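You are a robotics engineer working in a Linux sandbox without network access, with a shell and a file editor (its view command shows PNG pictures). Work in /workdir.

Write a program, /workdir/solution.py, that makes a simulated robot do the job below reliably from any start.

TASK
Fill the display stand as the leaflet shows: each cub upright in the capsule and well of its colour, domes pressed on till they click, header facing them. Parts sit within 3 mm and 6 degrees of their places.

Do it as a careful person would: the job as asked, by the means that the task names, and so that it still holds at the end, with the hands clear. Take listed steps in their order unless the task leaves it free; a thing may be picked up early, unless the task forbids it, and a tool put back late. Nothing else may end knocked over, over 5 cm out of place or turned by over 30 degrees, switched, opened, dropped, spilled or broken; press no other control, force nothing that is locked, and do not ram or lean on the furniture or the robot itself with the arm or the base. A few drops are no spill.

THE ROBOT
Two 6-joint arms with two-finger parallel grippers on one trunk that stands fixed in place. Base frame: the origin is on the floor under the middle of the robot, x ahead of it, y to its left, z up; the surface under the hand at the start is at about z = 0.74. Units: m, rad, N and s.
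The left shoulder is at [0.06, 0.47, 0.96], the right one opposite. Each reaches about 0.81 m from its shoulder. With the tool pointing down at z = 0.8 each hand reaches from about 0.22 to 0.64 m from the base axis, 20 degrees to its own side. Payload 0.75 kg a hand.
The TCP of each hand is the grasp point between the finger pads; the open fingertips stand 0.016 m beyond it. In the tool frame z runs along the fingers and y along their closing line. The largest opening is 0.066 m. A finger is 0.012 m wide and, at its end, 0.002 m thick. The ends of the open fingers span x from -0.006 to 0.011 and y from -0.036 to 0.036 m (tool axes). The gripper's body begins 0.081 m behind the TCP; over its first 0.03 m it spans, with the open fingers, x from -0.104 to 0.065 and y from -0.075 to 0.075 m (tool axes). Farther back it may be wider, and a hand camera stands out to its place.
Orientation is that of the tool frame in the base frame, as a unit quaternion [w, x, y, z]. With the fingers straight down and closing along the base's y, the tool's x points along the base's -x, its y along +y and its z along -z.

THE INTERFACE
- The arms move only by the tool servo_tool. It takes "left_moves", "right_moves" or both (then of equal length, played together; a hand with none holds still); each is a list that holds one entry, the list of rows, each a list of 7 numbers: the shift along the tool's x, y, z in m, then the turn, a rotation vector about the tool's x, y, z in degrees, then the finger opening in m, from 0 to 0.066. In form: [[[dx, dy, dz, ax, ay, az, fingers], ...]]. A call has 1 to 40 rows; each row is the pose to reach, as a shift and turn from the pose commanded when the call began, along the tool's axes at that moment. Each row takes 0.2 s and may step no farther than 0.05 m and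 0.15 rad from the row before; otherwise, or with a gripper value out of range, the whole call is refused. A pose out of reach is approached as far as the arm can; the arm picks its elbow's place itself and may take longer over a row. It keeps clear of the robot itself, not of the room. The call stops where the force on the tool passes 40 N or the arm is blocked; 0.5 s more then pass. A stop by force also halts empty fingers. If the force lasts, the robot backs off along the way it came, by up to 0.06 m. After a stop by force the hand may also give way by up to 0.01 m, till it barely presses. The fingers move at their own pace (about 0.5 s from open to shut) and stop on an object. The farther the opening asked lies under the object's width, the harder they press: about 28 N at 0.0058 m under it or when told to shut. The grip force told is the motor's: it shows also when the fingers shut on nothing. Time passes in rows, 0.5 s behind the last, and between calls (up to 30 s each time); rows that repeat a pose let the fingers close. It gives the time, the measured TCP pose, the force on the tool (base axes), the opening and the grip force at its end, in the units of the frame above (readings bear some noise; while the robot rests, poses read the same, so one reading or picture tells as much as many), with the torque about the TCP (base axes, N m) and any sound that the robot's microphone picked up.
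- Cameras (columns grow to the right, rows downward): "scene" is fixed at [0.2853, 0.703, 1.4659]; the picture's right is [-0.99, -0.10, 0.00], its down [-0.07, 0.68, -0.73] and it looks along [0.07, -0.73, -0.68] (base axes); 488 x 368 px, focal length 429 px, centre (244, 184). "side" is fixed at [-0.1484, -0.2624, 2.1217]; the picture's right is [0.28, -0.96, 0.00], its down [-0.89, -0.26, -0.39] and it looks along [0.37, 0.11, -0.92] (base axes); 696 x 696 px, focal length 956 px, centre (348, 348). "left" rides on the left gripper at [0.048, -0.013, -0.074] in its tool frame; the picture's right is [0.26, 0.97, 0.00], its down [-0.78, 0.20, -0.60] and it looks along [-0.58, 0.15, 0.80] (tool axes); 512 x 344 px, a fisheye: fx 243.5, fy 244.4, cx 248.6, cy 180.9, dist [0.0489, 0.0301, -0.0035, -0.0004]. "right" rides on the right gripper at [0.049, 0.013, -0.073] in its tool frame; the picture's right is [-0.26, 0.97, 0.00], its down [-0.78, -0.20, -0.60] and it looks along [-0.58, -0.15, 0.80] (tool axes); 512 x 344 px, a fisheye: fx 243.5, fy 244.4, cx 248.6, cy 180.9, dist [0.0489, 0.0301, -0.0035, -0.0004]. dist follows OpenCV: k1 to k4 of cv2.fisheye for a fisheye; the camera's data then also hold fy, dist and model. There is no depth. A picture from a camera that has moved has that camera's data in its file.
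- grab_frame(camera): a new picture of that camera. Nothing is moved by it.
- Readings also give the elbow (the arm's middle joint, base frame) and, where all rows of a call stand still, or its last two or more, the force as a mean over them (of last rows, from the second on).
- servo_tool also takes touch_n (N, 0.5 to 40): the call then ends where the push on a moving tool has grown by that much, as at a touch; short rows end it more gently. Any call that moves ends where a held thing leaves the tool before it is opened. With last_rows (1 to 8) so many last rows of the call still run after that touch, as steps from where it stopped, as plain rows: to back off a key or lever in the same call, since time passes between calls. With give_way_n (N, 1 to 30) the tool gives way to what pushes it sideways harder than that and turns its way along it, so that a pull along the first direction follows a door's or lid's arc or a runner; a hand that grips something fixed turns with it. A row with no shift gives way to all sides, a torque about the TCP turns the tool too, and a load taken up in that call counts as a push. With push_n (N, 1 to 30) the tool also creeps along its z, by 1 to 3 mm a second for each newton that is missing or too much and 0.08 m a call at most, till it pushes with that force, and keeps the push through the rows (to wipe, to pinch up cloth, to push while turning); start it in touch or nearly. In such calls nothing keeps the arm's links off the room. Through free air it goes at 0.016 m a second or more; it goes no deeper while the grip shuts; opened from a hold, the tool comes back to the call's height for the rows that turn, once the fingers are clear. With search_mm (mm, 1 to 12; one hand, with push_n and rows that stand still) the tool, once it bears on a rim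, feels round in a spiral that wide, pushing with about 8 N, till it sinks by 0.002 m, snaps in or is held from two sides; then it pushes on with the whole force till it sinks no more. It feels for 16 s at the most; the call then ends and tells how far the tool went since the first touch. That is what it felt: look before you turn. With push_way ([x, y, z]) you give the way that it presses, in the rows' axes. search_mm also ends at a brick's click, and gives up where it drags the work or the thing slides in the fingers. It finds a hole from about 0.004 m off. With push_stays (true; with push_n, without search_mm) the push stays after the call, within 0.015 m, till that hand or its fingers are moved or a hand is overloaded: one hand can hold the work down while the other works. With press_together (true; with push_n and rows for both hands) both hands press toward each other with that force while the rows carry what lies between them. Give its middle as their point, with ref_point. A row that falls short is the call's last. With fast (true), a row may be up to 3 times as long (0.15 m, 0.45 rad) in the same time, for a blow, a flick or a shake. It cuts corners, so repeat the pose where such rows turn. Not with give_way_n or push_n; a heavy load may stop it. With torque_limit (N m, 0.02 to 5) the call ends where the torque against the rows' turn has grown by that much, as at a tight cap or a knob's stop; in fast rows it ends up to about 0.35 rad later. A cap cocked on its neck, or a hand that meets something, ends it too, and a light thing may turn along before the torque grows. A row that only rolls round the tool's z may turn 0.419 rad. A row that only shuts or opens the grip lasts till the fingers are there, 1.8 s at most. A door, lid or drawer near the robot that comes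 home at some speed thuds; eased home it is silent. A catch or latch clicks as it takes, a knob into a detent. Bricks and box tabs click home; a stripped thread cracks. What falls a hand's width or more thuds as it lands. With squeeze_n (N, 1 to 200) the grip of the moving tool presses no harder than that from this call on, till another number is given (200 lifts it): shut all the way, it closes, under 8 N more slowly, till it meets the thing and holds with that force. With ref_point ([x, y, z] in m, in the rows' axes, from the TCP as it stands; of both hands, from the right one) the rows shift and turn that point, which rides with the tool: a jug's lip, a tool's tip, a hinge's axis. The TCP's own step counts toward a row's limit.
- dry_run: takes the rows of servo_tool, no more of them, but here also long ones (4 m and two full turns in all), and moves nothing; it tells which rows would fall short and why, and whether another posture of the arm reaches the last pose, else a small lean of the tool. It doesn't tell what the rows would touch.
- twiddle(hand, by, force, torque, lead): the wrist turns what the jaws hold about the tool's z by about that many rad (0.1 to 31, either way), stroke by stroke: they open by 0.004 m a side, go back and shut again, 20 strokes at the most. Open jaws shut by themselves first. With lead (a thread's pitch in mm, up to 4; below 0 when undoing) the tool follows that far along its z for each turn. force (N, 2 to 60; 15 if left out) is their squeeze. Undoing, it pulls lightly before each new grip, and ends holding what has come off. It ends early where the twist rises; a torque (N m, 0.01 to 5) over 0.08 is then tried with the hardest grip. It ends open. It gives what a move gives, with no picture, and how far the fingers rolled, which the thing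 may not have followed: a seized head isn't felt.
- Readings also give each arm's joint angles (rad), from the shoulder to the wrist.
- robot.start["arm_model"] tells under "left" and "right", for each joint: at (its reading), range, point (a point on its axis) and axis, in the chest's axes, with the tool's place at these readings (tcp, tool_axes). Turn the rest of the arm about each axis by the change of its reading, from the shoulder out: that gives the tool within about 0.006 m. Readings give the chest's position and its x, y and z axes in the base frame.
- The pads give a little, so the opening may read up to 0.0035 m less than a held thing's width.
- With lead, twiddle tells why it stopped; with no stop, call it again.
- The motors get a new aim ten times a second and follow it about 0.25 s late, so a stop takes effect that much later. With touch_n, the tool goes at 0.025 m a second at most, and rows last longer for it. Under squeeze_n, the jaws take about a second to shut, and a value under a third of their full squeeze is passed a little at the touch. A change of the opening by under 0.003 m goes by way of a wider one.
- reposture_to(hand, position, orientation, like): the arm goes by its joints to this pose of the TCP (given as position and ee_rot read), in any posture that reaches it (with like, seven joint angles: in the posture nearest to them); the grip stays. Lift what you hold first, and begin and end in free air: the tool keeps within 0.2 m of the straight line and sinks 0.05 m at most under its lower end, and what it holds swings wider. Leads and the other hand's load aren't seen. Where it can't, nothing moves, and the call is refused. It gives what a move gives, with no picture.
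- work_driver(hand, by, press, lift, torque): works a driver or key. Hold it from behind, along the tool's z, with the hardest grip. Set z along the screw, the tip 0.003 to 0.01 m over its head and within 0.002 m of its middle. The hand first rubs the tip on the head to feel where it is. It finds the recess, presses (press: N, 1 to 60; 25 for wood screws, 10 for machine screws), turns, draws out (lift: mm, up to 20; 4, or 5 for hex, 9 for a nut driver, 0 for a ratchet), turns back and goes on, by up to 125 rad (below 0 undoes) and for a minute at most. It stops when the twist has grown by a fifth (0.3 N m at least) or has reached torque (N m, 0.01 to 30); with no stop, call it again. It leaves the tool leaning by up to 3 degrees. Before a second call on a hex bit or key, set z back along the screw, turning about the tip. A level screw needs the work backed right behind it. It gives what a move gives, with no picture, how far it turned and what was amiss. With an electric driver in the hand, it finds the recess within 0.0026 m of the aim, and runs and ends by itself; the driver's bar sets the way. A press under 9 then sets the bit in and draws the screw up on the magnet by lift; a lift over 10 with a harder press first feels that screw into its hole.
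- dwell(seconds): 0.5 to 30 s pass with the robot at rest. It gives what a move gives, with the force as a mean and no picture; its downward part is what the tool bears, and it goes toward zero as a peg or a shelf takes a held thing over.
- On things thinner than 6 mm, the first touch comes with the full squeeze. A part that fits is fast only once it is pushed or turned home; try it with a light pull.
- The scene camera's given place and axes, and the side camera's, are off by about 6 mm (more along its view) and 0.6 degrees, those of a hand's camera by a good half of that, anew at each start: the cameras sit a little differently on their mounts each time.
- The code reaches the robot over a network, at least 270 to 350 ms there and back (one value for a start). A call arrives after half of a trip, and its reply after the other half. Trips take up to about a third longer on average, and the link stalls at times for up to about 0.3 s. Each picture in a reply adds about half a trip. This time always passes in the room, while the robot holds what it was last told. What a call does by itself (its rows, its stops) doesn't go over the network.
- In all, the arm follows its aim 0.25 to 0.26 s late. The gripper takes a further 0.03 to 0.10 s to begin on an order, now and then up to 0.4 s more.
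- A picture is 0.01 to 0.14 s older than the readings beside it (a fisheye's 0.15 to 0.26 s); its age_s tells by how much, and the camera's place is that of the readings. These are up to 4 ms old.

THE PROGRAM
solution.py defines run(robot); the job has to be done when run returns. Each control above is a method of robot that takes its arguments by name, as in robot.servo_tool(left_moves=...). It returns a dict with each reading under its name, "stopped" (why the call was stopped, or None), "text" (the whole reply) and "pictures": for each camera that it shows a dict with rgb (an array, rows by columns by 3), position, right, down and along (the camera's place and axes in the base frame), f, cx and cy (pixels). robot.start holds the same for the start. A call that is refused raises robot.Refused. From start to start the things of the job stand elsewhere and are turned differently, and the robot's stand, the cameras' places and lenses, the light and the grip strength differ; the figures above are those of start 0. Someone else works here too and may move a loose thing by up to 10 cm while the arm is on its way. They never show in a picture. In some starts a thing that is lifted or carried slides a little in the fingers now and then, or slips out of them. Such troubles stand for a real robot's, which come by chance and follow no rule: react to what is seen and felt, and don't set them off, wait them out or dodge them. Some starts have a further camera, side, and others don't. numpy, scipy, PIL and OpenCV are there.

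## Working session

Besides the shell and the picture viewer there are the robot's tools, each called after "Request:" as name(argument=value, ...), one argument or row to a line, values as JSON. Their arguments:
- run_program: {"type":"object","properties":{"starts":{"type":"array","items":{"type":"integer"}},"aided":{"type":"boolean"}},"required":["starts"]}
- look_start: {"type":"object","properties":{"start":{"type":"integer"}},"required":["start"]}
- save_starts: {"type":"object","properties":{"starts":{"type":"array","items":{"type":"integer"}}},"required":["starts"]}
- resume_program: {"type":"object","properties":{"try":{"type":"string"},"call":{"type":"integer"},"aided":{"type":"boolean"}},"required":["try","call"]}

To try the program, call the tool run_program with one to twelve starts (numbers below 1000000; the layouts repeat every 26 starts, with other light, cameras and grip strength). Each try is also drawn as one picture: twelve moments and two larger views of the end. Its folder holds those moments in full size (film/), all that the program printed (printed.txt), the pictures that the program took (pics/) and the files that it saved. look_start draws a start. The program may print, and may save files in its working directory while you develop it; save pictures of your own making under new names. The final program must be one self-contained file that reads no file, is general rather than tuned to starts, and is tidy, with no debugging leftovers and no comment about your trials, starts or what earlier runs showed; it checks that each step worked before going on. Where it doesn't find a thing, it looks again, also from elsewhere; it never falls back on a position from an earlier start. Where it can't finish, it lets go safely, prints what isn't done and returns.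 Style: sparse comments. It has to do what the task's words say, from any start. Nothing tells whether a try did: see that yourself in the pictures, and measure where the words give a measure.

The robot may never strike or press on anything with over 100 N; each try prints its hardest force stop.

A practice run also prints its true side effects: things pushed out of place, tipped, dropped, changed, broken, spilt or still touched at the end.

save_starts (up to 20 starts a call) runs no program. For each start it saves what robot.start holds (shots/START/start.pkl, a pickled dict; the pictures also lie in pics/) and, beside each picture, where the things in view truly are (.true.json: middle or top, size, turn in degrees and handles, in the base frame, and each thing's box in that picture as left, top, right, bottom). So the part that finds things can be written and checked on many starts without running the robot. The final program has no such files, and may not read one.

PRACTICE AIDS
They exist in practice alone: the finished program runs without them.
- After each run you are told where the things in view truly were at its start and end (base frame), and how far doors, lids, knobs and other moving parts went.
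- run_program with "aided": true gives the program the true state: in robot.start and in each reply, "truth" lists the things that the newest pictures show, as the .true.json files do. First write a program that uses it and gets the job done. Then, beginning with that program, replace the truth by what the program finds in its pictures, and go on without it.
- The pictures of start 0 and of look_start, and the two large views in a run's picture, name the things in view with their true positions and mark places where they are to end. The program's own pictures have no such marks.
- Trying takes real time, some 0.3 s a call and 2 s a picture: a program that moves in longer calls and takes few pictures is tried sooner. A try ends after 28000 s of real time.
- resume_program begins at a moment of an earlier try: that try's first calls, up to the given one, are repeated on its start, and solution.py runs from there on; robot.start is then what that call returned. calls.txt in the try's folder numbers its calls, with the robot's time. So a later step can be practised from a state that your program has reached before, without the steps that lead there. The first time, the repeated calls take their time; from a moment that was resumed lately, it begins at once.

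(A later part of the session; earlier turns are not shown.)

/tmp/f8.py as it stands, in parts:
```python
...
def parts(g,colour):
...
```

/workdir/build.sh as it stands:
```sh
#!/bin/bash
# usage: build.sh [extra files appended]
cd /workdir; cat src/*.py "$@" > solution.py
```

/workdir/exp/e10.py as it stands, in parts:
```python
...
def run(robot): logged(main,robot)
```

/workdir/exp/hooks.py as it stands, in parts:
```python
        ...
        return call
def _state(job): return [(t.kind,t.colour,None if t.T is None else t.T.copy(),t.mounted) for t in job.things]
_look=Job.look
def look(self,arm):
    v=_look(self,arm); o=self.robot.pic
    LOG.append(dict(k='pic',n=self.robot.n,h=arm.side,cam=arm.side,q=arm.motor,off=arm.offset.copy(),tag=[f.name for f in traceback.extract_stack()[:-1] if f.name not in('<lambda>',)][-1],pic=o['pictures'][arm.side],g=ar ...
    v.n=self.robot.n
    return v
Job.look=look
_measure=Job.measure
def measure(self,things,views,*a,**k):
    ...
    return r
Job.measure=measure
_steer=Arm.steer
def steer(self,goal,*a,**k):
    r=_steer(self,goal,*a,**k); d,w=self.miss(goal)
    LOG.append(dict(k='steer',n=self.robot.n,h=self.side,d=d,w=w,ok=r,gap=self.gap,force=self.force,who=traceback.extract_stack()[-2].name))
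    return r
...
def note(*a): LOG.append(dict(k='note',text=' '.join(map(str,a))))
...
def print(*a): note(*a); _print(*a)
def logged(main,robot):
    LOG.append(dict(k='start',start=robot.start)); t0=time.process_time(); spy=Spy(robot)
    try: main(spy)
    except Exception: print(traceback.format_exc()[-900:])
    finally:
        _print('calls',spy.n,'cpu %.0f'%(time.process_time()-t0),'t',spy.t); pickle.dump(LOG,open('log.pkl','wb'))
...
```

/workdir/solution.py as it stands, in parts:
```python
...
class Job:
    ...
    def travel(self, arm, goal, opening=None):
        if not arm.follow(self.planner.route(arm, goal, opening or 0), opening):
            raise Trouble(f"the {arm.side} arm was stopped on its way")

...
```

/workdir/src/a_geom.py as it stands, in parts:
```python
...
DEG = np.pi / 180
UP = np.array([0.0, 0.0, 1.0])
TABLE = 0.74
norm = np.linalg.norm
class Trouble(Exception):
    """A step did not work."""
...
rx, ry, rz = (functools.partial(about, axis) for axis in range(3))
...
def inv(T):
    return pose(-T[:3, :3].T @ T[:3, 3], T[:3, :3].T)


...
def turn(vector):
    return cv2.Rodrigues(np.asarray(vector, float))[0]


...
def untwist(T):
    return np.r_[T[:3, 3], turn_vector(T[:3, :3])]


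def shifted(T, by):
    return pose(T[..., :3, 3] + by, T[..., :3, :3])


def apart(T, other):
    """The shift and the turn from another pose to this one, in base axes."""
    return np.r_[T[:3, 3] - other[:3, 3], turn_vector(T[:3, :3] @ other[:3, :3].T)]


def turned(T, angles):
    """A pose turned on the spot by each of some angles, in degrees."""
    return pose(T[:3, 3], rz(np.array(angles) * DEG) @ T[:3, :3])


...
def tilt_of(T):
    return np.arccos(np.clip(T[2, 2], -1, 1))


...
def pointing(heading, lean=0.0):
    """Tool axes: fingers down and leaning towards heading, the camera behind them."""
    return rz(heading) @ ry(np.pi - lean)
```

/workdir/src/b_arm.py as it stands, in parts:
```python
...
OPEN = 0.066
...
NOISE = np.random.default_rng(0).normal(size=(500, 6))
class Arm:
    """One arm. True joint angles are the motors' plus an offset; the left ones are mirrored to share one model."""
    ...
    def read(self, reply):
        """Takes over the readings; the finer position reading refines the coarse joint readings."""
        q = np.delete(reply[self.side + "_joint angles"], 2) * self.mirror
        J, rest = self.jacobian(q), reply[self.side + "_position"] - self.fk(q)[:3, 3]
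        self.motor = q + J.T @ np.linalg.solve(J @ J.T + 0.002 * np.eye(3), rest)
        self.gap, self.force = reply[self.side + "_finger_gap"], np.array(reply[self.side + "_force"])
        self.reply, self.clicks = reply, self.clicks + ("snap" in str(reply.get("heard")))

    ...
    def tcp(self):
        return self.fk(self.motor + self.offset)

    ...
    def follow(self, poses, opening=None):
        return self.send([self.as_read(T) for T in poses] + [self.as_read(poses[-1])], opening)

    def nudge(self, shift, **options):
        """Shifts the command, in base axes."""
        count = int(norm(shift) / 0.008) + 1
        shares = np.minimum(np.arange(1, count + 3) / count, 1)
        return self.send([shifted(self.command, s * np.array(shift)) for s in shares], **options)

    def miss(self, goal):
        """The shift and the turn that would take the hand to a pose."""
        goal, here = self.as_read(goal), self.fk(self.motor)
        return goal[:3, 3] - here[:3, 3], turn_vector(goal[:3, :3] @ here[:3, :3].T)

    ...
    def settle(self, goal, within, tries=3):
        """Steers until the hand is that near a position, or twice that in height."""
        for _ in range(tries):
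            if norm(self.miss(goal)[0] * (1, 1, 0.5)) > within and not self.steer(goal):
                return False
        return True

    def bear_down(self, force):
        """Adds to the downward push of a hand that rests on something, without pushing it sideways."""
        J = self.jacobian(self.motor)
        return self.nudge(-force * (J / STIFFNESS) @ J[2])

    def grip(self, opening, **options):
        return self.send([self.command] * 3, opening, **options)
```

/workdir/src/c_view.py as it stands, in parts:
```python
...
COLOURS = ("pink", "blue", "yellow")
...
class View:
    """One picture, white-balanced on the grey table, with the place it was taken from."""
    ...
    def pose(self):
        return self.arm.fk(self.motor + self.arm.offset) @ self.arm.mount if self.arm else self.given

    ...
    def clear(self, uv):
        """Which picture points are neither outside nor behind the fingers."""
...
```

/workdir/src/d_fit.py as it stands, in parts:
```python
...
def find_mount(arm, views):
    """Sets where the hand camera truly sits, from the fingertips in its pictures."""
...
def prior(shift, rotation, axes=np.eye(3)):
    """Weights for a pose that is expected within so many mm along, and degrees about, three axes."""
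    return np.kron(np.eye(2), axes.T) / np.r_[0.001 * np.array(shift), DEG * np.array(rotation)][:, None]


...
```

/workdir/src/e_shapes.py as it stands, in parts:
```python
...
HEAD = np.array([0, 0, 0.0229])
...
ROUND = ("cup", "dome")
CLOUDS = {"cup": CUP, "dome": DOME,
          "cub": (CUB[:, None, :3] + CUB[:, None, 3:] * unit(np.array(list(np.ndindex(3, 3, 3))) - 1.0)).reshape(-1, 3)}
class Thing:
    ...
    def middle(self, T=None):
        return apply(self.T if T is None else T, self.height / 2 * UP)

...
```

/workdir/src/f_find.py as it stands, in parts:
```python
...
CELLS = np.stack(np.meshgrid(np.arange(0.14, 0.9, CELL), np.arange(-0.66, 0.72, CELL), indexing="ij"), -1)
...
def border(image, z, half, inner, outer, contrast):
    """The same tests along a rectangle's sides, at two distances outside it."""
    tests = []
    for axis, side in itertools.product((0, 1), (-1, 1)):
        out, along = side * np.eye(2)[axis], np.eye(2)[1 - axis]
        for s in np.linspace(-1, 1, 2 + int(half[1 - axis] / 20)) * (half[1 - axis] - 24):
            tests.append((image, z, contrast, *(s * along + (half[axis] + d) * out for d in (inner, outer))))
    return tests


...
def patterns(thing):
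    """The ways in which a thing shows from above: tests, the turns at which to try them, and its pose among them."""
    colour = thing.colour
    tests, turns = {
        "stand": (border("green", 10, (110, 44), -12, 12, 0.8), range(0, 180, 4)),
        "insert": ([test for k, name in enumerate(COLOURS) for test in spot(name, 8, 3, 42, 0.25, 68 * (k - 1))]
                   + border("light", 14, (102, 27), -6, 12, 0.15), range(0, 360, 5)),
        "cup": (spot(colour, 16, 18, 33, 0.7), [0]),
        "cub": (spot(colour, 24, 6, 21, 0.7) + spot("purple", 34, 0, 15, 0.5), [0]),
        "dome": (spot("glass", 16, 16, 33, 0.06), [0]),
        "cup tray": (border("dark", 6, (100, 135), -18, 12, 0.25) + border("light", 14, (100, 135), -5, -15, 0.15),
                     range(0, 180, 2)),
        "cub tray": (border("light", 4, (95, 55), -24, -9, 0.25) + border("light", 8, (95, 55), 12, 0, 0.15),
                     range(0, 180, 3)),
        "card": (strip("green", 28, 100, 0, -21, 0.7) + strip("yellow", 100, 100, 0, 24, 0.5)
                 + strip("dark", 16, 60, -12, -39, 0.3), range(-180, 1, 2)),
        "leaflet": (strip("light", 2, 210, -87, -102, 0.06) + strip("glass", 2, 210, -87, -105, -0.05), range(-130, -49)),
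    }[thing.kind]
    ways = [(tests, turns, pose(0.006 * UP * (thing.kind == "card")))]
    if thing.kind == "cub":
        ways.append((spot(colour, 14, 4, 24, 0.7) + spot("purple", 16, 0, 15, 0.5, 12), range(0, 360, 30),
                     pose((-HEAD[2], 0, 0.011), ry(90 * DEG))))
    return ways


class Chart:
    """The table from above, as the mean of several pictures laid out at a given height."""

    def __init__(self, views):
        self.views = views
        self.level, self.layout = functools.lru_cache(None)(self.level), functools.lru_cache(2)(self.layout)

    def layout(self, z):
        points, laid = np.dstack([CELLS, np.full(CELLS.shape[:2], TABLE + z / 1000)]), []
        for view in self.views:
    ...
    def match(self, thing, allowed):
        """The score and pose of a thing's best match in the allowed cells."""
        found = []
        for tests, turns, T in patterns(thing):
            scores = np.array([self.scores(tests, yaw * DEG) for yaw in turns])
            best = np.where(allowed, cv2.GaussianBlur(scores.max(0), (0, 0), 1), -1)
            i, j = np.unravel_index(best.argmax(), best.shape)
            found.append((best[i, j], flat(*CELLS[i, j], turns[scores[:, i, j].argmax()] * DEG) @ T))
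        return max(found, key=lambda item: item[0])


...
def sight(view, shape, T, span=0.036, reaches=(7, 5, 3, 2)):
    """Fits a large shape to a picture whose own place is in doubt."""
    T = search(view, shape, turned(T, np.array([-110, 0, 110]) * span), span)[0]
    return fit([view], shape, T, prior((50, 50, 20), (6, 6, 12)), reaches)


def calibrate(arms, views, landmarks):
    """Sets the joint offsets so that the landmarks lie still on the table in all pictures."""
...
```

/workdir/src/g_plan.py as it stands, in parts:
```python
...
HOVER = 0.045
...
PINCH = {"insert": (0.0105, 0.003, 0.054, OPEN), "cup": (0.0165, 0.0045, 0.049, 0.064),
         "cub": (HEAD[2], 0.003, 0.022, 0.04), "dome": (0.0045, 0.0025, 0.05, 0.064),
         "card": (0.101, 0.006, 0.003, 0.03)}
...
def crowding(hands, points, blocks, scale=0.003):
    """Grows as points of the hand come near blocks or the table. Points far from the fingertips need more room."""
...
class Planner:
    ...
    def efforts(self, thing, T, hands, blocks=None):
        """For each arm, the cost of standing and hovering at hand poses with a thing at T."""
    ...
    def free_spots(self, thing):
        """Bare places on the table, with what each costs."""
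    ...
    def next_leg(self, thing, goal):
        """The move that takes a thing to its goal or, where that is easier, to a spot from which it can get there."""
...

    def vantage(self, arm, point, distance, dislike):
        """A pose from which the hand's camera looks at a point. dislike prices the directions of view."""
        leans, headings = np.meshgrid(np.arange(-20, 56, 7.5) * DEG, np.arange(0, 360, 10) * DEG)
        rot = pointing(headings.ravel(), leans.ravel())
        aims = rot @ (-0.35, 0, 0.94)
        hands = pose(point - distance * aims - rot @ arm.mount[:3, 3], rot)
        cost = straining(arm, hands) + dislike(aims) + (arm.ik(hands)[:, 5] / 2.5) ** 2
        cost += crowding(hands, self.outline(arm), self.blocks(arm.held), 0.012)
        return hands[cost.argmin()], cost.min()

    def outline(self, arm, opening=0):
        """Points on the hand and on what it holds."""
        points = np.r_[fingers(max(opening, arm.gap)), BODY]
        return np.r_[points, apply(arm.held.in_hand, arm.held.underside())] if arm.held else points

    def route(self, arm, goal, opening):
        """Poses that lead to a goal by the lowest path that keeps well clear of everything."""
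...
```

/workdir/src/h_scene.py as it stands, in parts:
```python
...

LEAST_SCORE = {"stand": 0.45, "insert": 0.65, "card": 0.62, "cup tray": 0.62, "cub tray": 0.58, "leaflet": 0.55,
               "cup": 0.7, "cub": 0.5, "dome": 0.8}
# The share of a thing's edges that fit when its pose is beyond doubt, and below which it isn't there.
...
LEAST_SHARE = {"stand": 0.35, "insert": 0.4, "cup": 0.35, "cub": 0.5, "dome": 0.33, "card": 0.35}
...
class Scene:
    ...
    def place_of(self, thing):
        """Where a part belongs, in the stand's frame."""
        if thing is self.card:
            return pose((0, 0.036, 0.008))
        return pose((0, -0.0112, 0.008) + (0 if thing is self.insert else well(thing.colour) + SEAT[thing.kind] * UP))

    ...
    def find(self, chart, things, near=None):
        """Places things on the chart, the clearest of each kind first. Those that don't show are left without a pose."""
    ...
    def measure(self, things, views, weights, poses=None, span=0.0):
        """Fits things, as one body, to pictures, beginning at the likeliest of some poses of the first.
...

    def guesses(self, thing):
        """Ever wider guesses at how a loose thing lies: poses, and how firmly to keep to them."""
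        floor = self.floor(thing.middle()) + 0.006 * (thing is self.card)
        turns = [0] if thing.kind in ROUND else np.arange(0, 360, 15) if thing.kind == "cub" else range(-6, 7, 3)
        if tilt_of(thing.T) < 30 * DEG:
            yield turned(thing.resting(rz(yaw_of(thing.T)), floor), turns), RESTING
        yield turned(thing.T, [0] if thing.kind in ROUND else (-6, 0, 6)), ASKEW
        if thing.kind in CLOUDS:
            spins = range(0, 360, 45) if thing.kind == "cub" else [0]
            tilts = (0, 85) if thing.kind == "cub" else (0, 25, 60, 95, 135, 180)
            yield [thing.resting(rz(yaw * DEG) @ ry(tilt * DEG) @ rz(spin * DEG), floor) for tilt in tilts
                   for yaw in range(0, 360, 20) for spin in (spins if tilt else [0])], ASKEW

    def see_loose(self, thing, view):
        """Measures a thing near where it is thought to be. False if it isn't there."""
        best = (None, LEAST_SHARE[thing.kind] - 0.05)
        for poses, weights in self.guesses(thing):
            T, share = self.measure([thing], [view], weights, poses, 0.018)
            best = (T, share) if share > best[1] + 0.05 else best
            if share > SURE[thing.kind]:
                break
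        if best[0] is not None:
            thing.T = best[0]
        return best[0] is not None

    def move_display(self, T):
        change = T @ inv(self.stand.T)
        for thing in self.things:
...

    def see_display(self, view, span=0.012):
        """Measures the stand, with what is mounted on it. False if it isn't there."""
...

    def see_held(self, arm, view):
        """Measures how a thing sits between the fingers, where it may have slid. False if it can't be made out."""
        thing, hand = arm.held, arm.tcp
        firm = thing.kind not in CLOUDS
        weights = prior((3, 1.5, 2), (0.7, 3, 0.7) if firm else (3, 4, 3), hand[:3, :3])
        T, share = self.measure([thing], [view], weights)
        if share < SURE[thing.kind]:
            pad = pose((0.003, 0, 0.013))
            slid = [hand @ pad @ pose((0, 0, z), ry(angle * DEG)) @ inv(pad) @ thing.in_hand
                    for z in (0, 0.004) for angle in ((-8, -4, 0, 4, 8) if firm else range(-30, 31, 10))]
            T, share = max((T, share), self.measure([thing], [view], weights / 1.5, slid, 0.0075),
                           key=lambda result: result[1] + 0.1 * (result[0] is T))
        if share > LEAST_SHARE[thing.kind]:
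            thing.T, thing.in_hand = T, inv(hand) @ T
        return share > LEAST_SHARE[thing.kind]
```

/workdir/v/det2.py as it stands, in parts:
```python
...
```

View /workdir/v/a.png

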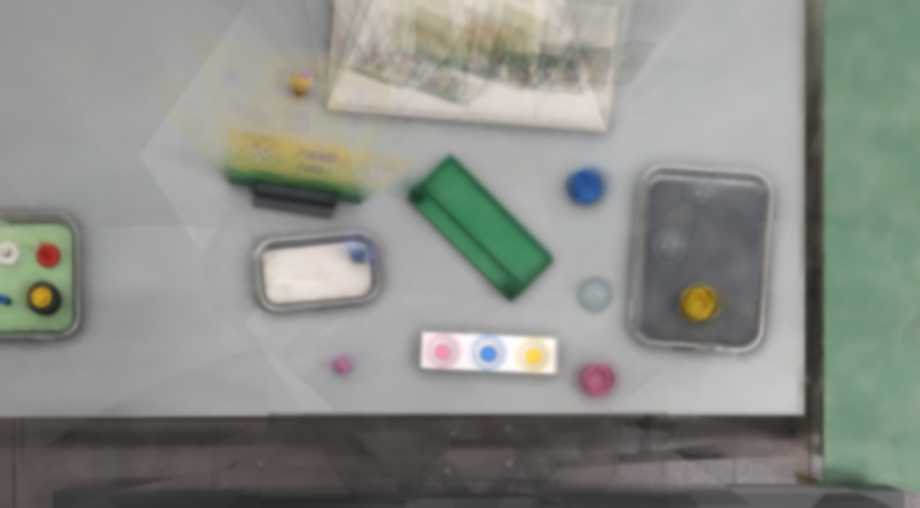

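```bash
cd /workdir && export OMP_NUM_THREADS=1 && cat >> tools/lib.py <<'EOF'
EOF
cat > tools/sub.py <<'EOF'
def sub(f,*pairs):
    s=open(f).read()
    for a,b in pairs:
        assert s.count(a)==1,(f,a,s.count(a))
        s=s.replace(a,b)
    open(f,'w').write(s)
def between(f,a,b,new):
    s=open(f).read(); i=s.index(a); j=s.index(b,i) if b else len(s)
    open(f,'w').write(s[:i]+new+s[j:])
EOF
python3 - <<'EOF'
exec(open('tools/sub.py').read())
sub('src/f_find.py',("np.linspace(-1, 1, 2 + int(half[1 - axis] / 20))","np.linspace(-1, 1, 6)"),
('''border("light", 14, (100, 135), -5, -15, 0.15),
                     range(0, 180, 2)),''','''border("light", 14, (100, 135), -5, -15, 0.15)
                     + border("dark", 6, (100, 135), 0, 12, 0.15), range(0, 180, 2)),'''),
("ways = [(tests, turns, pose(0.006 * UP * (thing.kind == \"card\")))]","ways = [(tests, turns, pose(0.006 * UP * (thing.kind == \"card\")), 1)]"),
("pose((-HEAD[2], 0, 0.011), ry(90 * DEG))))","pose((-HEAD[2], 0, 0.011), ry(90 * DEG)), 0.75))"),
("for tests, turns, T in patterns(thing):","for tests, turns, T, weight in patterns(thing):"),
("found.append((best[i, j],","found.append((weight * best[i, j],"),
("tests, the turns at which to try them, and its pose among them.","tests, the turns to try them at, its pose among them, and a weight."))
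sub('src/h_scene.py',('"cub": 0.5, "dome": 0.8}','"cub": 0.4, "dome": 0.8}'))
EOF
cat > src/i_job.py <<'EOF'


# ---------------------------------------------------------------- the job

# Hand poses for looking over the table, mirrored for the right arm: x, y, z, heading and lean in degrees.
SURVEY = [(0.26, 0.50, 1.03, 0, 0), (0.40, 0.48, 1.05, 10, 5), (0.54, 0.40, 1.07, -20, 20), (0.46, 0.30, 1.04, -95, 10),
          (0.44, 0.10, 1.07, -15, 20), (0.36, 0.12, 1.04, -130, 0), (0.24, 0.08, 1.0, 0, 0), (0.28, 0.22, 1.0, -60, 20),
          (0.30, 0.10, 1.02, 45, 0)]
# The least and the most that the fingers read when they hold a part.
GAPS = {"insert": (0.048, 0.057), "cup": (0.04, 0.052), "cub": (0.014, 0.029), "dome": (0.042, 0.053), "card": (-1, 0.006)}
# How far a mounted part may be measured from its place: mm sideways and in height, degrees of tilt and of turn.
ALLOWED = {"insert": (1.8, 2.5, 1.5, 1.2), "cup": (2, 2.5, 4, 360), "cub": (2.5, 3.5, 5, 5), "dome": (2.5, 4, 6, 360),
           "card": (2.5, 3, 4, 1.5)}
# The height over its seat at which a part is lined up.
LINE_UP = {"insert": 0.009, "cup": 0.012, "cub": 0.006, "dome": 0.009}


class Job:
    def __init__(self, robot):
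        self.robot, self.scene = robot, Scene()
        self.arms = [Arm(robot, side) for side in ("left", "right")]
        self.planner = Planner(self.arms, self.scene.things)
        for arm in self.arms:
            view = View(robot.start["pictures"][arm.side], arm)
            find_mount(arm, [view])
            arm.white = view.white

    def look(self, arm):
        view = View(self.robot.grab_frame(camera=arm.side)["pictures"][arm.side], arm, arm.white)
        if arm.held:
            arm.held.T = arm.tcp @ arm.held.in_hand
        return view

    def other(self, arm):
        return self.arms[arm is self.arms[0]]

    def check_grip(self, arm):
        thing = arm.held
        if thing and not GAPS[thing.kind][0] < arm.gap < GAPS[thing.kind][1]:
            raise Trouble(f"the {thing} is not in the {arm.side} hand")

    def travel(self, arm, goal, opening=None):
        for _ in range(3):
            arrived = arm.follow(self.planner.route(arm, goal, opening or 0), opening)
            if not arrived:
                arm.grip(None)
            self.check_grip(arm)
            if arrived or norm(arm.miss(goal)[0]) < 0.01:
                return
            arm.nudge(0.02 * UP)
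        raise Trouble(f"the {arm.side} arm was stopped on its way")

    def rise(self, arm, height=HOVER):
        start = arm.tcp
        arm.steer(shifted(start, 0.014 * UP))
        arm.steer(shifted(start, height * UP), turning=True)
        self.check_grip(arm)

    def park(self, arm):
        goal = pose((0.26, 0.5 * arm.sign, 1.03), pointing(0.0))
        if norm(arm.tcp[:3, 3] - goal[:3, 3]) > 0.06:
            self.travel(arm, goal)

    def survey(self, variation=0):
        """Pictures of the whole table; each variation takes them from other places."""
        views = []
        for arm in self.arms:
            self.park(arm)
        for arm in self.arms:
            for (x, y, z, heading, lean), change in zip(SURVEY, NOISE[9 * variation:] * (variation > 0)):
                self.travel(arm, pose((x + 0.015 * change[0], (y + 0.04 * change[1]) * arm.sign, z),
                                      pointing((heading + 20 * change[2]) * arm.sign * DEG, lean * DEG)))
                views.append(self.look(arm))
            self.park(arm)
        return views

    def explore(self):
        scene, views = self.scene, []
        for variation in range(3):
            views += self.survey(variation)
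            scene.find(Chart(views), [scene.stand, scene.insert])
            calibrate(self.arms, views, [thing for thing in (scene.stand, scene.insert) if thing.T is not None])
            scene.find(Chart(views), [thing for thing in scene.things if thing.T is None])
            if all(thing.T is not None for thing in (scene.stand, *scene.parts)):
                return
        if scene.stand.T is None:
            raise Trouble("the stand was not found")

    def look_around(self, point, arms):
        """Pictures of a place from three sides."""
        arm = min(arms, key=lambda arm: norm(arm.shoulder - point))
        self.park(self.other(arm))
        views, seen_along = [], [-UP]
        for _ in range(3):
            hand, _ = self.planner.vantage(arm, point, 0.3, lambda aims: sum(
                3 * np.exp(-(norm(aims - aim, axis=1) / 0.4) ** 2) for aim in seen_along[1:]) + 3 * (1 + aims[:, 2]))
            self.travel(arm, hand, None if arm.held else OPEN)
            views.append(self.look(arm))
            seen_along.append(hand[:3, :3] @ (-0.35, 0, 0.94))
        return views

    def search_for(self, thing):
        """Looks for a thing round its last place, then all over the table."""
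        scene = self.scene
        if thing.T is not None:
            point = np.r_[thing.middle()[:2], TABLE]
            scene.find(Chart(self.look_around(point, self.arms)), [thing], point)
        for variation in range(2):
            if thing.T is None:
                scene.find(Chart(self.survey(variation)), [part for part in scene.parts if not part.mounted])
        if thing.T is None:
            thing.absent = []
            raise Trouble(f"the {thing} was not found")

    def find_display(self, arm):
        scene = self.scene
        point, mounted = scene.stand.T[:3, 3], scene.insert.mounted
        chart, probe = Chart(self.look_around(point, [arm])), Thing("insert" if mounted else "stand")
        T = chart.match(probe, norm(CELLS - point[:2], axis=-1) < 0.18)[1]
        poses = [T @ pose((0, 0.0112, 0))] if mounted else turned(T, (0, 180))
        scene.move_display(max(poses, key=lambda T: sum(sight(view, stand_edges, T)[1] for view in chart.views)))
        if not any([scene.see_display(view, 0.024) for view in chart.views]):
            raise Trouble("the stand was not found")

    def goal_of(self, thing):
        return self.scene.stand.T @ self.scene.place_of(thing)

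    def approach(self, thing):
        """Plans a leg and hovers over the thing until the picture bears the plan out."""
        missed = 0
        for _ in range(7):
            if thing.T is None:
                self.search_for(thing)
            leg = self.planner.next_leg(thing, self.goal_of(thing))
            arm, planned = leg.arm, thing.T
            self.park(self.other(arm))
            self.travel(arm, shifted(planned @ leg.hold, HOVER * UP), PINCH[thing.kind][3])
            if not self.scene.see_loose(thing, self.look(arm)):
                thing.absent += [thing.middle()] * (missed > 0)
                missed += 1
                self.search_for(thing)
            elif norm(apart(thing.T, planned) * (1, 1, 1, 0.1, 0.1, 0.1)) < 0.018:
                return leg
        raise Trouble(f"the {thing} could not be made out")

    def pick(self, thing, leg):
        arm, scene = leg.arm, self.scene
        arm.steer(shifted(thing.T @ leg.hold, 0.014 * UP), turning=True)
        if not scene.see_loose(thing, self.look(arm), True):
            raise Trouble(f"the {thing} went out of sight")
        arm.steer(thing.T @ leg.hold)
        arm.settle(thing.T @ leg.hold, 0.001, 2)
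        arm.grip(0)
        thing.in_hand, thing.mounted, thing.absent, arm.held = inv(arm.tcp) @ thing.T, False, [], thing
        self.check_grip(arm)
        self.rise(arm)
        scene.see_held(arm, self.look(arm))

    def release(self, arm):
        thing = arm.held
        thing.T, arm.held = arm.tcp @ thing.in_hand, None
        arm.grip(arm.gap + 0.008)
        self.rise(arm)

    def set_down(self, arm, goal):
        """Puts the held thing on the table."""
        self.travel(arm, shifted(goal @ inv(arm.held.in_hand), HOVER * UP))
        self.scene.see_held(arm, self.look(arm))
        for height in (0.01, -0.001):
            arm.steer(shifted(goal @ inv(arm.held.in_hand), height * UP), turning=height > 0)
        self.check_grip(arm)
        self.release(arm)

    def put_in(self, arm, goal):
        """Lines the held part up over its seat by sight and lowers it."""
        thing, scene = arm.held, self.scene
        place = inv(scene.stand.T) @ goal

        def hand(height):
            return shifted(scene.stand.T @ place @ inv(thing.in_hand), height * UP)

        def check():
            self.check_grip(arm)
            view = self.look(arm)
            scene.see_held(arm, view)
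            return scene.see_display(view) and scene.see_seat(thing, view)

        for attempt in range(3):
            self.travel(arm, hand(HOVER))
            if check():
                break
            if attempt == 2:
                raise Trouble("the stand could not be made out")
            self.find_display(arm)
        height, turn_limit = LINE_UP[thing.kind], (0.8 if thing.kind == "insert" else 2) * DEG
        if norm(arm.miss(hand(HOVER))[0][:2]) > 0.006 or thing.kind == "cub":
            arm.steer(hand(height + 0.02), turning=True)
            check()
        for _ in range(5):
            arm.steer(hand(height), turning=norm(arm.miss(hand(height))[1]) > turn_limit)
            check()
            shift, rotation = arm.miss(hand(height))
            if norm(shift[:2]) < 0.0008 and norm(rotation) < turn_limit:
                break
        clicks = arm.clicks
        arm.steer(hand(-0.0005 if thing.kind == "cub" else -0.002))
        self.check_grip(arm)
        if thing.kind == "dome":
            for _ in range(6):
                if arm.clicks == clicks:
                    arm.bear_down(4)
            thing.clicked = arm.clicks > clicks
        self.release(arm)
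        thing.T = scene.stand.T @ place

    def in_place(self, thing, arm):
        """Looks whether a part that was just let go sits in its place."""
        scene, view, place = self.scene, self.look(arm), inv(self.scene.stand.T) @ thing.T
        scene.see_display(view)
        scene.see_seat(thing, view)
        goal = thing.T = scene.stand.T @ place
        thing.mounted = True
        T, share = scene.measure([thing], [view], prior((3, 3, 2), (8, 8, 8)), [goal], 0.003)
        error = untwist(inv(goal) @ T)
        error = np.array([norm(error[:2] + np.cross(error[3:], UP)[:2] * thing.height / 2) * 1000, abs(error[2]) * 1000,
                          norm(error[3:5]) / DEG, abs(error[5]) / DEG])
        note("placed", thing, error.round(1), round(share, 2))
        thing.mounted = share > LEAST_SHARE[thing.kind] and (error < ALLOWED[thing.kind]).all()
        if not thing.mounted:
            thing.T = T
        return thing.mounted

    def recover(self):
        """After trouble, sets down what a hand still holds and lifts the hands clear."""
        for arm in self.arms:
            thing = arm.held
            if thing and GAPS[thing.kind][0] < arm.gap < GAPS[thing.kind][1]:
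                self.rise(arm, 0.02)
                self.set_down(arm, self.planner.spot_for(arm))
            elif thing:
                thing.T, arm.held = arm.tcp @ thing.in_hand, None
                self.rise(arm)
                self.search_for(thing)

    def mount(self, thing):
        """Brings a part to its place, by way of the table where need be, and tries again after trouble."""
        for _ in range(8):
            try:
                self.recover()
                leg = self.approach(thing)
                direct = norm(leg.goal[:3, 3] - self.goal_of(thing)[:3, 3]) < 1e-6
                self.pick(thing, leg)
                if not direct:
                    self.set_down(leg.arm, leg.goal)
                    continue
                self.put_in(leg.arm, leg.goal)
                if self.in_place(thing, leg.arm):
                    return
                print(f"the {thing} does not sit right")
            except Trouble as trouble:
                print(trouble)
        raise Trouble(f"the {thing} could not be put in place")

    def assemble(self):
        for thing in self.scene.parts[:-1]:
            self.mount(thing)


def work(robot):
    job = Job(robot)
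    job.explore()
    job.assemble()
    for arm in job.arms:
        job.park(arm)
EOF
python3 - <<'EOF'
exec(open('tools/sub.py').read())
sub('src/h_scene.py',
('''    def guesses(self, thing):''','''    def guesses(self, thing, known):'''),
('''        turns = [0] if thing.kind in ROUND else np.arange(0, 360, 15) if thing.kind == "cub" else range(-6, 7, 3)
        if tilt_of(thing.T) < 30 * DEG:
''','''        turns = [0] if known or thing.kind in ROUND else range(0, 360, 15) if thing.kind == "cub" else range(-6, 7, 3)
        if tilt_of(thing.T) < 3 * DEG:
'''),
('''        if thing.kind in CLOUDS:
            spins''','''        if thing.kind in CLOUDS and not known:
            spins'''),
('''    def see_loose(self, thing, view):
        """Measures a thing near where it is thought to be. False if it isn't there."""''','''    def see_loose(self, thing, view, known=False):
        """Measures a thing near where it is thought, or known, to be. False if it isn't there."""'''),
("in self.guesses(thing):","in self.guesses(thing, known):"),
("weights, poses, 0.018)","weights, poses, 0.006 if known else 0.018)"),
('''    def see_held(''','''    def see_seat(self, thing, view):
        """Refines the display's place on the cup that a cub or a dome goes into."""
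        if thing.kind in ("cub", "dome"):
            cup = self.cups[COLOURS.index(thing.colour)]
            T, share = self.measure([cup], [view], prior((0.7, 0.7, 0.4), (0.1, 0.1, 0.1)))
            if share > LEAST_SHARE["cup"]:
                self.move_display(shifted(self.stand.T, T[:3, 3] - cup.T[:3, 3]))
        return True

    def see_held('''))
sub('src/g_plan.py',('''    def vantage(''','''    def spot_for(self, arm):
        """A free place on the table for the thing as it is held."""
        thing = arm.held
        spots, taken = self.free_spots(thing)
        goals = np.concatenate([turned(spot, range(0, 360, 20)) for spot in spots[:25]])
        hands = goals @ inv(thing.in_hand)
        cost = self.efforts(thing, goals[0], hands)[self.arms.index(arm)]
        cost += crowding(hands, self.outline(arm), taken) + norm(hands[:, :3, 3] - arm.tcp[:3, 3], axis=1)
        return goals[cost.argmin()]

    def vantage('''))
s=open('exp/hooks.py').read()
s=s.replace("for t in job.things]","for t in job.scene.things]").replace("self.things.index(arm.held)","self.scene.things.index(arm.held)").replace("_measure=Job.measure","_measure=Scene.measure").replace("Job.measure=measure","Scene.measure=measure")
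open('exp/hooks.py','w').write(s)
open('exp/e11.py','w').write("def run(robot): logged(work,robot)\n")
EOF
./build.sh exp/hooks.py exp/e11.py; python3 -c "import solution"; python3 v/det2.py 014_start22 016_start15 012_start0
```

```text
start22 n29 cub tray 0.78(4,4,t0)  28s
start15 n19  23s
start0 n22 yellow cub 0.56(8,102,t90) cup tray 0.64(3,1,t0) cub tray 0.78(14,-1,t0)  25s
```

```bash
cd /workdir && sed -i 's/"cup tray": 0.62, "cub tray": 0.58/"cup tray": 0.5, "cub tray": 0.55/' src/h_scene.py && ./build.sh exp/hooks.py exp/e11.py
```

```text
(no output)
```

Request:
run_program(
  starts=[0,1,3,4],
  aided=true,
)

```text
start 0: the program ran to its end; ended at 100 s after 40 calls; force stops 0; side effects: none; picture: runs/021_start0/film.png
truly, at the start (base frame, m): display stand middle [0.499, -0.067, 0.759], turned -19.0 degrees; well insert middle [0.317, -0.052, 0.747], turned -81.0 degrees; header card middle [0.597, 0.255, 0.801], turned -64.0 degrees; pink capsule cup middle [0.548, -0.2, 0.751], turned -144.0 degrees; pink cub middle [0.327, 0.148, 0.758], turned -54.0 degrees; blue capsule cup middle [0.381, -0.489, 0.751], turned -74.0 degrees; blue cub middle [0.501, 0.056, 0.758], turned 168.0 degrees; yellow capsule cup middle [0.599, -0.467, 0.751], turned 86.0 degrees; yellow cub middle [0.379, 0.318, 0.75], turned 78.0 degrees; capsule dome middle [0.263, -0.267, 0.755], turned 142.0 degrees; capsule dome middle [0.43, -0.331, 0.759], turned 171.0 degrees; capsule dome middle [0.516, -0.388, 0.759], turned -90.0 degrees; capsule tray middle [0.44, -0.35, 0.748], turned -90.0 degrees; cub tray middle [0.454, 0.213, 0.748], turned -103.0 degrees
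truly, at the end (base frame, m): display stand middle [0.499, -0.067, 0.759], turned -19.0 degrees; well insert middle [0.317, -0.052, 0.747], turned -81.0 degrees; header card middle [0.597, 0.255, 0.801], turned -64.0 degrees; pink capsule cup middle [0.548, -0.2, 0.751], turned -144.0 degrees; pink cub middle [0.327, 0.148, 0.758], turned -54.0 degrees; blue capsule cup middle [0.381, -0.489, 0.751], turned -74.0 degrees; blue cub middle [0.501, 0.056, 0.758], turned 168.0 degrees; yellow capsule cup middle [0.599, -0.467, 0.751], turned 86.0 degrees; yellow cub middle [0.379, 0.318, 0.75], turned 78.0 degrees; capsule dome middle [0.263, -0.267, 0.755], turned 142.0 degrees; capsule dome middle [0.43, -0.331, 0.759], turned 171.0 degrees; capsule dome middle [0.516, -0.388, 0.759], turned -90.0 degrees; road wheel middle [0.405, 0.599, 0.751], turned -90.0 degrees; drive gear middle [0.472, 0.595, 0.757], turned 30.0 degrees; capsule tray middle [0.44, -0.35, 0.748], turned -90.0 degrees; gear tray middle [0.44, 0.655, 0.748], turned -90.0 degrees
  File "solution.py", line 1512, in work
    job.assemble()
    ~~~~~~~~~~~~^^
  File "solution.py", line 1506, in assemble
    self.mount(thing)
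    ~~~~~~~~~~^^^^^^^
  File "solution.py", line 1490, in mount
    leg = self.approach(thing)
  File "solution.py", line 1374, in approach
    leg = self.planner.next_leg(thing, self.goal_of(thing))
                                       ~~~~~~~~~~~~^^^^^^^
  File "solution.py", line 1366, in goal_of
    return self.scene.stand.T @ self.scene.place_of(thing)
                                ~~~~~~~~~~~~~~~~~~~^^^^^^^
  File "solution.py", line 1117, in place_of
    return pose((0, -0.0112, 0.008) + (0 if thing is self.insert else well(thing.colour) + SEAT[thing.kind] * UP))
                ~~~~~~~~~~~~~~~~~~~~^~~~~~~~~~~~~~~~~~~~~~~~~~~~~~~~~~~~~~~~~~~~~~~~~~~~~~~~~~~~~~~~~~~~~~~~~~~~~
TypeError: can only concatenate tuple (not "int") to tuple

calls 40 cpu 27 t 100.3

start 1: the program ran to its end; ended at 98 s after 40 calls; force stops 0; side effects: none; picture: runs/021_start1/film.png
truly, at the start (base frame, m): display stand middle [0.427, 0.07, 0.759], turned -102.0 degrees; well insert middle [0.26, 0.033, 0.747], turned -80.0 degrees; header card middle [0.487, 0.373, 0.801], turned -86.0 degrees; pink capsule cup middle [0.409, -0.151, 0.755], turned -90.0 degrees; pink cub middle [0.221, 0.264, 0.758], turned 34.0 degrees; blue capsule cup middle [0.485, -0.151, 0.755], turned -90.0 degrees; blue cub middle [0.243, 0.324, 0.758], turned -130.0 degrees; yellow capsule cup middle [0.38, -0.338, 0.751], turned -67.0 degrees; yellow cub middle [0.464, 0.24, 0.758], turned -5.0 degrees; capsule dome middle [0.363, -0.232, 0.759], turned 149.0 degrees; capsule dome middle [0.222, -0.134, 0.755], turned 105.0 degrees; capsule dome middle [0.453, -0.222, 0.759], turned -90.0 degrees; cub tray middle [0.37, 0.35, 0.748], turned -90.0 degrees; capsule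 tray middle [0.409, -0.189, 0.748], turned -90.0 degrees; card holder middle [0.485, 0.372, 0.752], turned -86.0 degrees; leaflet middle [0.694, 0.042, 0.873], turned -83.0 degrees
truly, at the end (base frame, m): display stand middle [0.427, 0.07, 0.759], turned -102.0 degrees; well insert middle [0.26, 0.033, 0.747], turned -80.0 degrees; header card middle [0.487, 0.373, 0.801], turned -86.0 degrees; pink capsule cup middle [0.409, -0.151, 0.755], turned -90.0 degrees; pink cub middle [0.221, 0.264, 0.758], turned 34.0 degrees; blue capsule cup middle [0.485, -0.151, 0.755], turned -90.0 degrees; blue cub middle [0.243, 0.324, 0.758], turned -130.0 degrees; yellow capsule cup middle [0.38, -0.338, 0.751], turned -67.0 degrees; yellow cub middle [0.464, 0.24, 0.758], turned -5.0 degrees; capsule dome middle [0.363, -0.232, 0.759], turned 149.0 degrees; capsule dome middle [0.222, -0.134, 0.755], turned 105.0 degrees; capsule dome middle [0.453, -0.222, 0.759], turned -90.0 degrees; cub tray middle [0.37, 0.35, 0.748], turned -90.0 degrees; card holder middle [0.485, 0.372, 0.752], turned -86.0 degrees; road wheel middle [0.355, 0.749, 0.751], turned -90.0 degrees; drive gear middle [0.422, 0.745, 0.757], turned 30.0 degrees
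  File "solution.py", line 1512, in work
    job.assemble()
    ~~~~~~~~~~~~^^
  File "solution.py", line 1506, in assemble
    self.mount(thing)
    ~~~~~~~~~~^^^^^^^
  File "solution.py", line 1490, in mount
    leg = self.approach(thing)
  File "solution.py", line 1374, in approach
    leg = self.planner.next_leg(thing, self.goal_of(thing))
                                       ~~~~~~~~~~~~^^^^^^^
  File "solution.py", line 1366, in goal_of
    return self.scene.stand.T @ self.scene.place_of(thing)
                                ~~~~~~~~~~~~~~~~~~~^^^^^^^
  File "solution.py", line 1117, in place_of
    return pose((0, -0.0112, 0.008) + (0 if thing is self.insert else well(thing.colour) + SEAT[thing.kind] * UP))
                ~~~~~~~~~~~~~~~~~~~~^~~~~~~~~~~~~~~~~~~~~~~~~~~~~~~~~~~~~~~~~~~~~~~~~~~~~~~~~~~~~~~~~~~~~~~~~~~~~
TypeError: can only concatenate tuple (not "int") to tuple

calls 40 cpu 25 t 97.8

start 3: the program ran to its end; ended at 99 s after 40 calls; force stops 0; side effects: none; picture: runs/021_start3/film.png
truly, at the start (base frame, m): display stand middle [0.523, 0.003, 0.759], turned -81.0 degrees; well insert middle [0.343, 0.042, 0.747], turned 95.0 degrees; header card middle [0.589, 0.323, 0.801], turned -106.0 degrees; pink capsule cup middle [0.637, -0.357, 0.751], turned -26.0 degrees; pink cub middle [0.418, -0.075, 0.758], turned 96.0 degrees; blue capsule cup middle [0.644, -0.101, 0.751], turned -85.0 degrees; blue cub middle [0.342, 0.364, 0.758], turned 161.0 degrees; yellow capsule cup middle [0.327, -0.225, 0.751], turned -16.0 degrees; yellow cub middle [0.415, 0.07, 0.758], turned -146.0 degrees; capsule dome middle [0.316, -0.311, 0.755], turned 67.0 degrees; capsule dome middle [0.519, -0.379, 0.755], turned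 51.0 degrees; capsule dome middle [0.454, -0.217, 0.759], turned -108.0 degrees; capsule tray middle [0.49, -0.25, 0.748], turned -90.0 degrees; cub tray middle [0.47, 0.3, 0.748], turned -90.0 degrees; card holder middle [0.588, 0.324, 0.752], turned -106.0 degrees
truly, at the end (base frame, m): display stand middle [0.523, 0.003, 0.759], turned -81.0 degrees; well insert middle [0.343, 0.042, 0.747], turned 95.0 degrees; header card middle [0.589, 0.323, 0.801], turned -106.0 degrees; pink capsule cup middle [0.637, -0.357, 0.751], turned -26.0 degrees; pink cub middle [0.418, -0.075, 0.758], turned 96.0 degrees; blue capsule cup middle [0.644, -0.101, 0.751], turned -85.0 degrees; blue cub middle [0.342, 0.364, 0.758], turned 161.0 degrees; yellow capsule cup middle [0.327, -0.225, 0.751], turned -16.0 degrees; yellow cub middle [0.415, 0.07, 0.758], turned -146.0 degrees; capsule dome middle [0.316, -0.311, 0.755], turned 67.0 degrees; capsule dome middle [0.519, -0.379, 0.755], turned 51.0 degrees; capsule dome middle [0.454, -0.217, 0.759], turned -108.0 degrees; road wheel middle [0.455, 0.699, 0.751], turned -90.0 degrees; cub tray middle [0.47, 0.3, 0.748], turned -90.0 degrees; drive gear middle [0.522, 0.695, 0.757], turned 30.0 degrees; capsule tray middle [0.49, -0.25, 0.748], turned -90.0 degrees
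  File "solution.py", line 1512, in work
    job.assemble()
    ~~~~~~~~~~~~^^
  File "solution.py", line 1506, in assemble
    self.mount(thing)
    ~~~~~~~~~~^^^^^^^
  File "solution.py", line 1490, in mount
    leg = self.approach(thing)
  File "solution.py", line 1374, in approach
    leg = self.planner.next_leg(thing, self.goal_of(thing))
                                       ~~~~~~~~~~~~^^^^^^^
  File "solution.py", line 1366, in goal_of
    return self.scene.stand.T @ self.scene.place_of(thing)
                                ~~~~~~~~~~~~~~~~~~~^^^^^^^
  File "solution.py", line 1117, in place_of
    return pose((0, -0.0112, 0.008) + (0 if thing is self.insert else well(thing.colour) + SEAT[thing.kind] * UP))
                ~~~~~~~~~~~~~~~~~~~~^~~~~~~~~~~~~~~~~~~~~~~~~~~~~~~~~~~~~~~~~~~~~~~~~~~~~~~~~~~~~~~~~~~~~~~~~~~~~
TypeError: can only concatenate tuple (not "int") to tuple

calls 40 cpu 27 t 98.9

start 4: the program ran to its end; ended at 101 s after 40 calls; force stops 0; side effects: none; picture: runs/021_start4/film.png
truly, at the start (base frame, m): display stand middle [0.555, 0.171, 0.759], turned -123.0 degrees; well insert middle [0.348, 0.384, 0.747], turned -96.0 degrees; header card middle [0.586, 0.47, 0.801], turned -102.0 degrees; pink capsule cup middle [0.497, -0.294, 0.751], turned 84.0 degrees; pink cub middle [0.685, 0.486, 0.758], turned -60.0 degrees; blue capsule cup middle [0.443, 0.007, 0.751], turned 44.0 degrees; blue cub middle [0.323, 0.236, 0.758], turned 107.0 degrees; yellow capsule cup middle [0.298, -0.139, 0.751], turned -150.0 degrees; yellow cub middle [0.387, 0.532, 0.758], turned -162.0 degrees; capsule dome middle [0.361, 0.108, 0.755], turned -156.0 degrees; capsule dome middle [0.585, -0.108, 0.759], turned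 131.0 degrees; capsule dome middle [0.396, -0.275, 0.755], turned -72.0 degrees; cub tray middle [0.47, 0.4, 0.748], turned -90.0 degrees; card holder middle [0.585, 0.47, 0.752], turned -102.0 degrees; capsule tray middle [0.49, -0.15, 0.748], turned -90.0 degrees; leaflet middle [0.812, 0.114, 0.873], turned -83.0 degrees
truly, at the end (base frame, m): display stand middle [0.555, 0.171, 0.759], turned -123.0 degrees; well insert middle [0.348, 0.384, 0.747], turned -96.0 degrees; header card middle [0.586, 0.47, 0.801], turned -102.0 degrees; pink capsule cup middle [0.497, -0.294, 0.751], turned 84.0 degrees; pink cub middle [0.685, 0.486, 0.758], turned -60.0 degrees; blue capsule cup middle [0.443, 0.007, 0.751], turned 44.0 degrees; blue cub middle [0.323, 0.236, 0.758], turned 107.0 degrees; yellow capsule cup middle [0.298, -0.139, 0.751], turned -150.0 degrees; yellow cub middle [0.387, 0.532, 0.758], turned -162.0 degrees; capsule dome middle [0.361, 0.108, 0.755], turned -156.0 degrees; capsule dome middle [0.585, -0.108, 0.759], turned 131.0 degrees; capsule dome middle [0.396, -0.275, 0.755], turned -72.0 degrees; cub tray middle [0.47, 0.4, 0.748], turned -90.0 degrees; card holder middle [0.585, 0.47, 0.752], turned -102.0 degrees
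  File "solution.py", line 1512, in work
    job.assemble()
    ~~~~~~~~~~~~^^
  File "solution.py", line 1506, in assemble
    self.mount(thing)
    ~~~~~~~~~~^^^^^^^
  File "solution.py", line 1490, in mount
    leg = self.approach(thing)
  File "solution.py", line 1374, in approach
    leg = self.planner.next_leg(thing, self.goal_of(thing))
                                       ~~~~~~~~~~~~^^^^^^^
  File "solution.py", line 1366, in goal_of
    return self.scene.stand.T @ self.scene.place_of(thing)
                                ~~~~~~~~~~~~~~~~~~~^^^^^^^
  File "solution.py", line 1117, in place_of
    return pose((0, -0.0112, 0.008) + (0 if thing is self.insert else well(thing.colour) + SEAT[thing.kind] * UP))
                ~~~~~~~~~~~~~~~~~~~~^~~~~~~~~~~~~~~~~~~~~~~~~~~~~~~~~~~~~~~~~~~~~~~~~~~~~~~~~~~~~~~~~~~~~~~~~~~~~
TypeError: can only concatenate tuple (not "int") to tuple

calls 40 cpu 26 t 100.3
```

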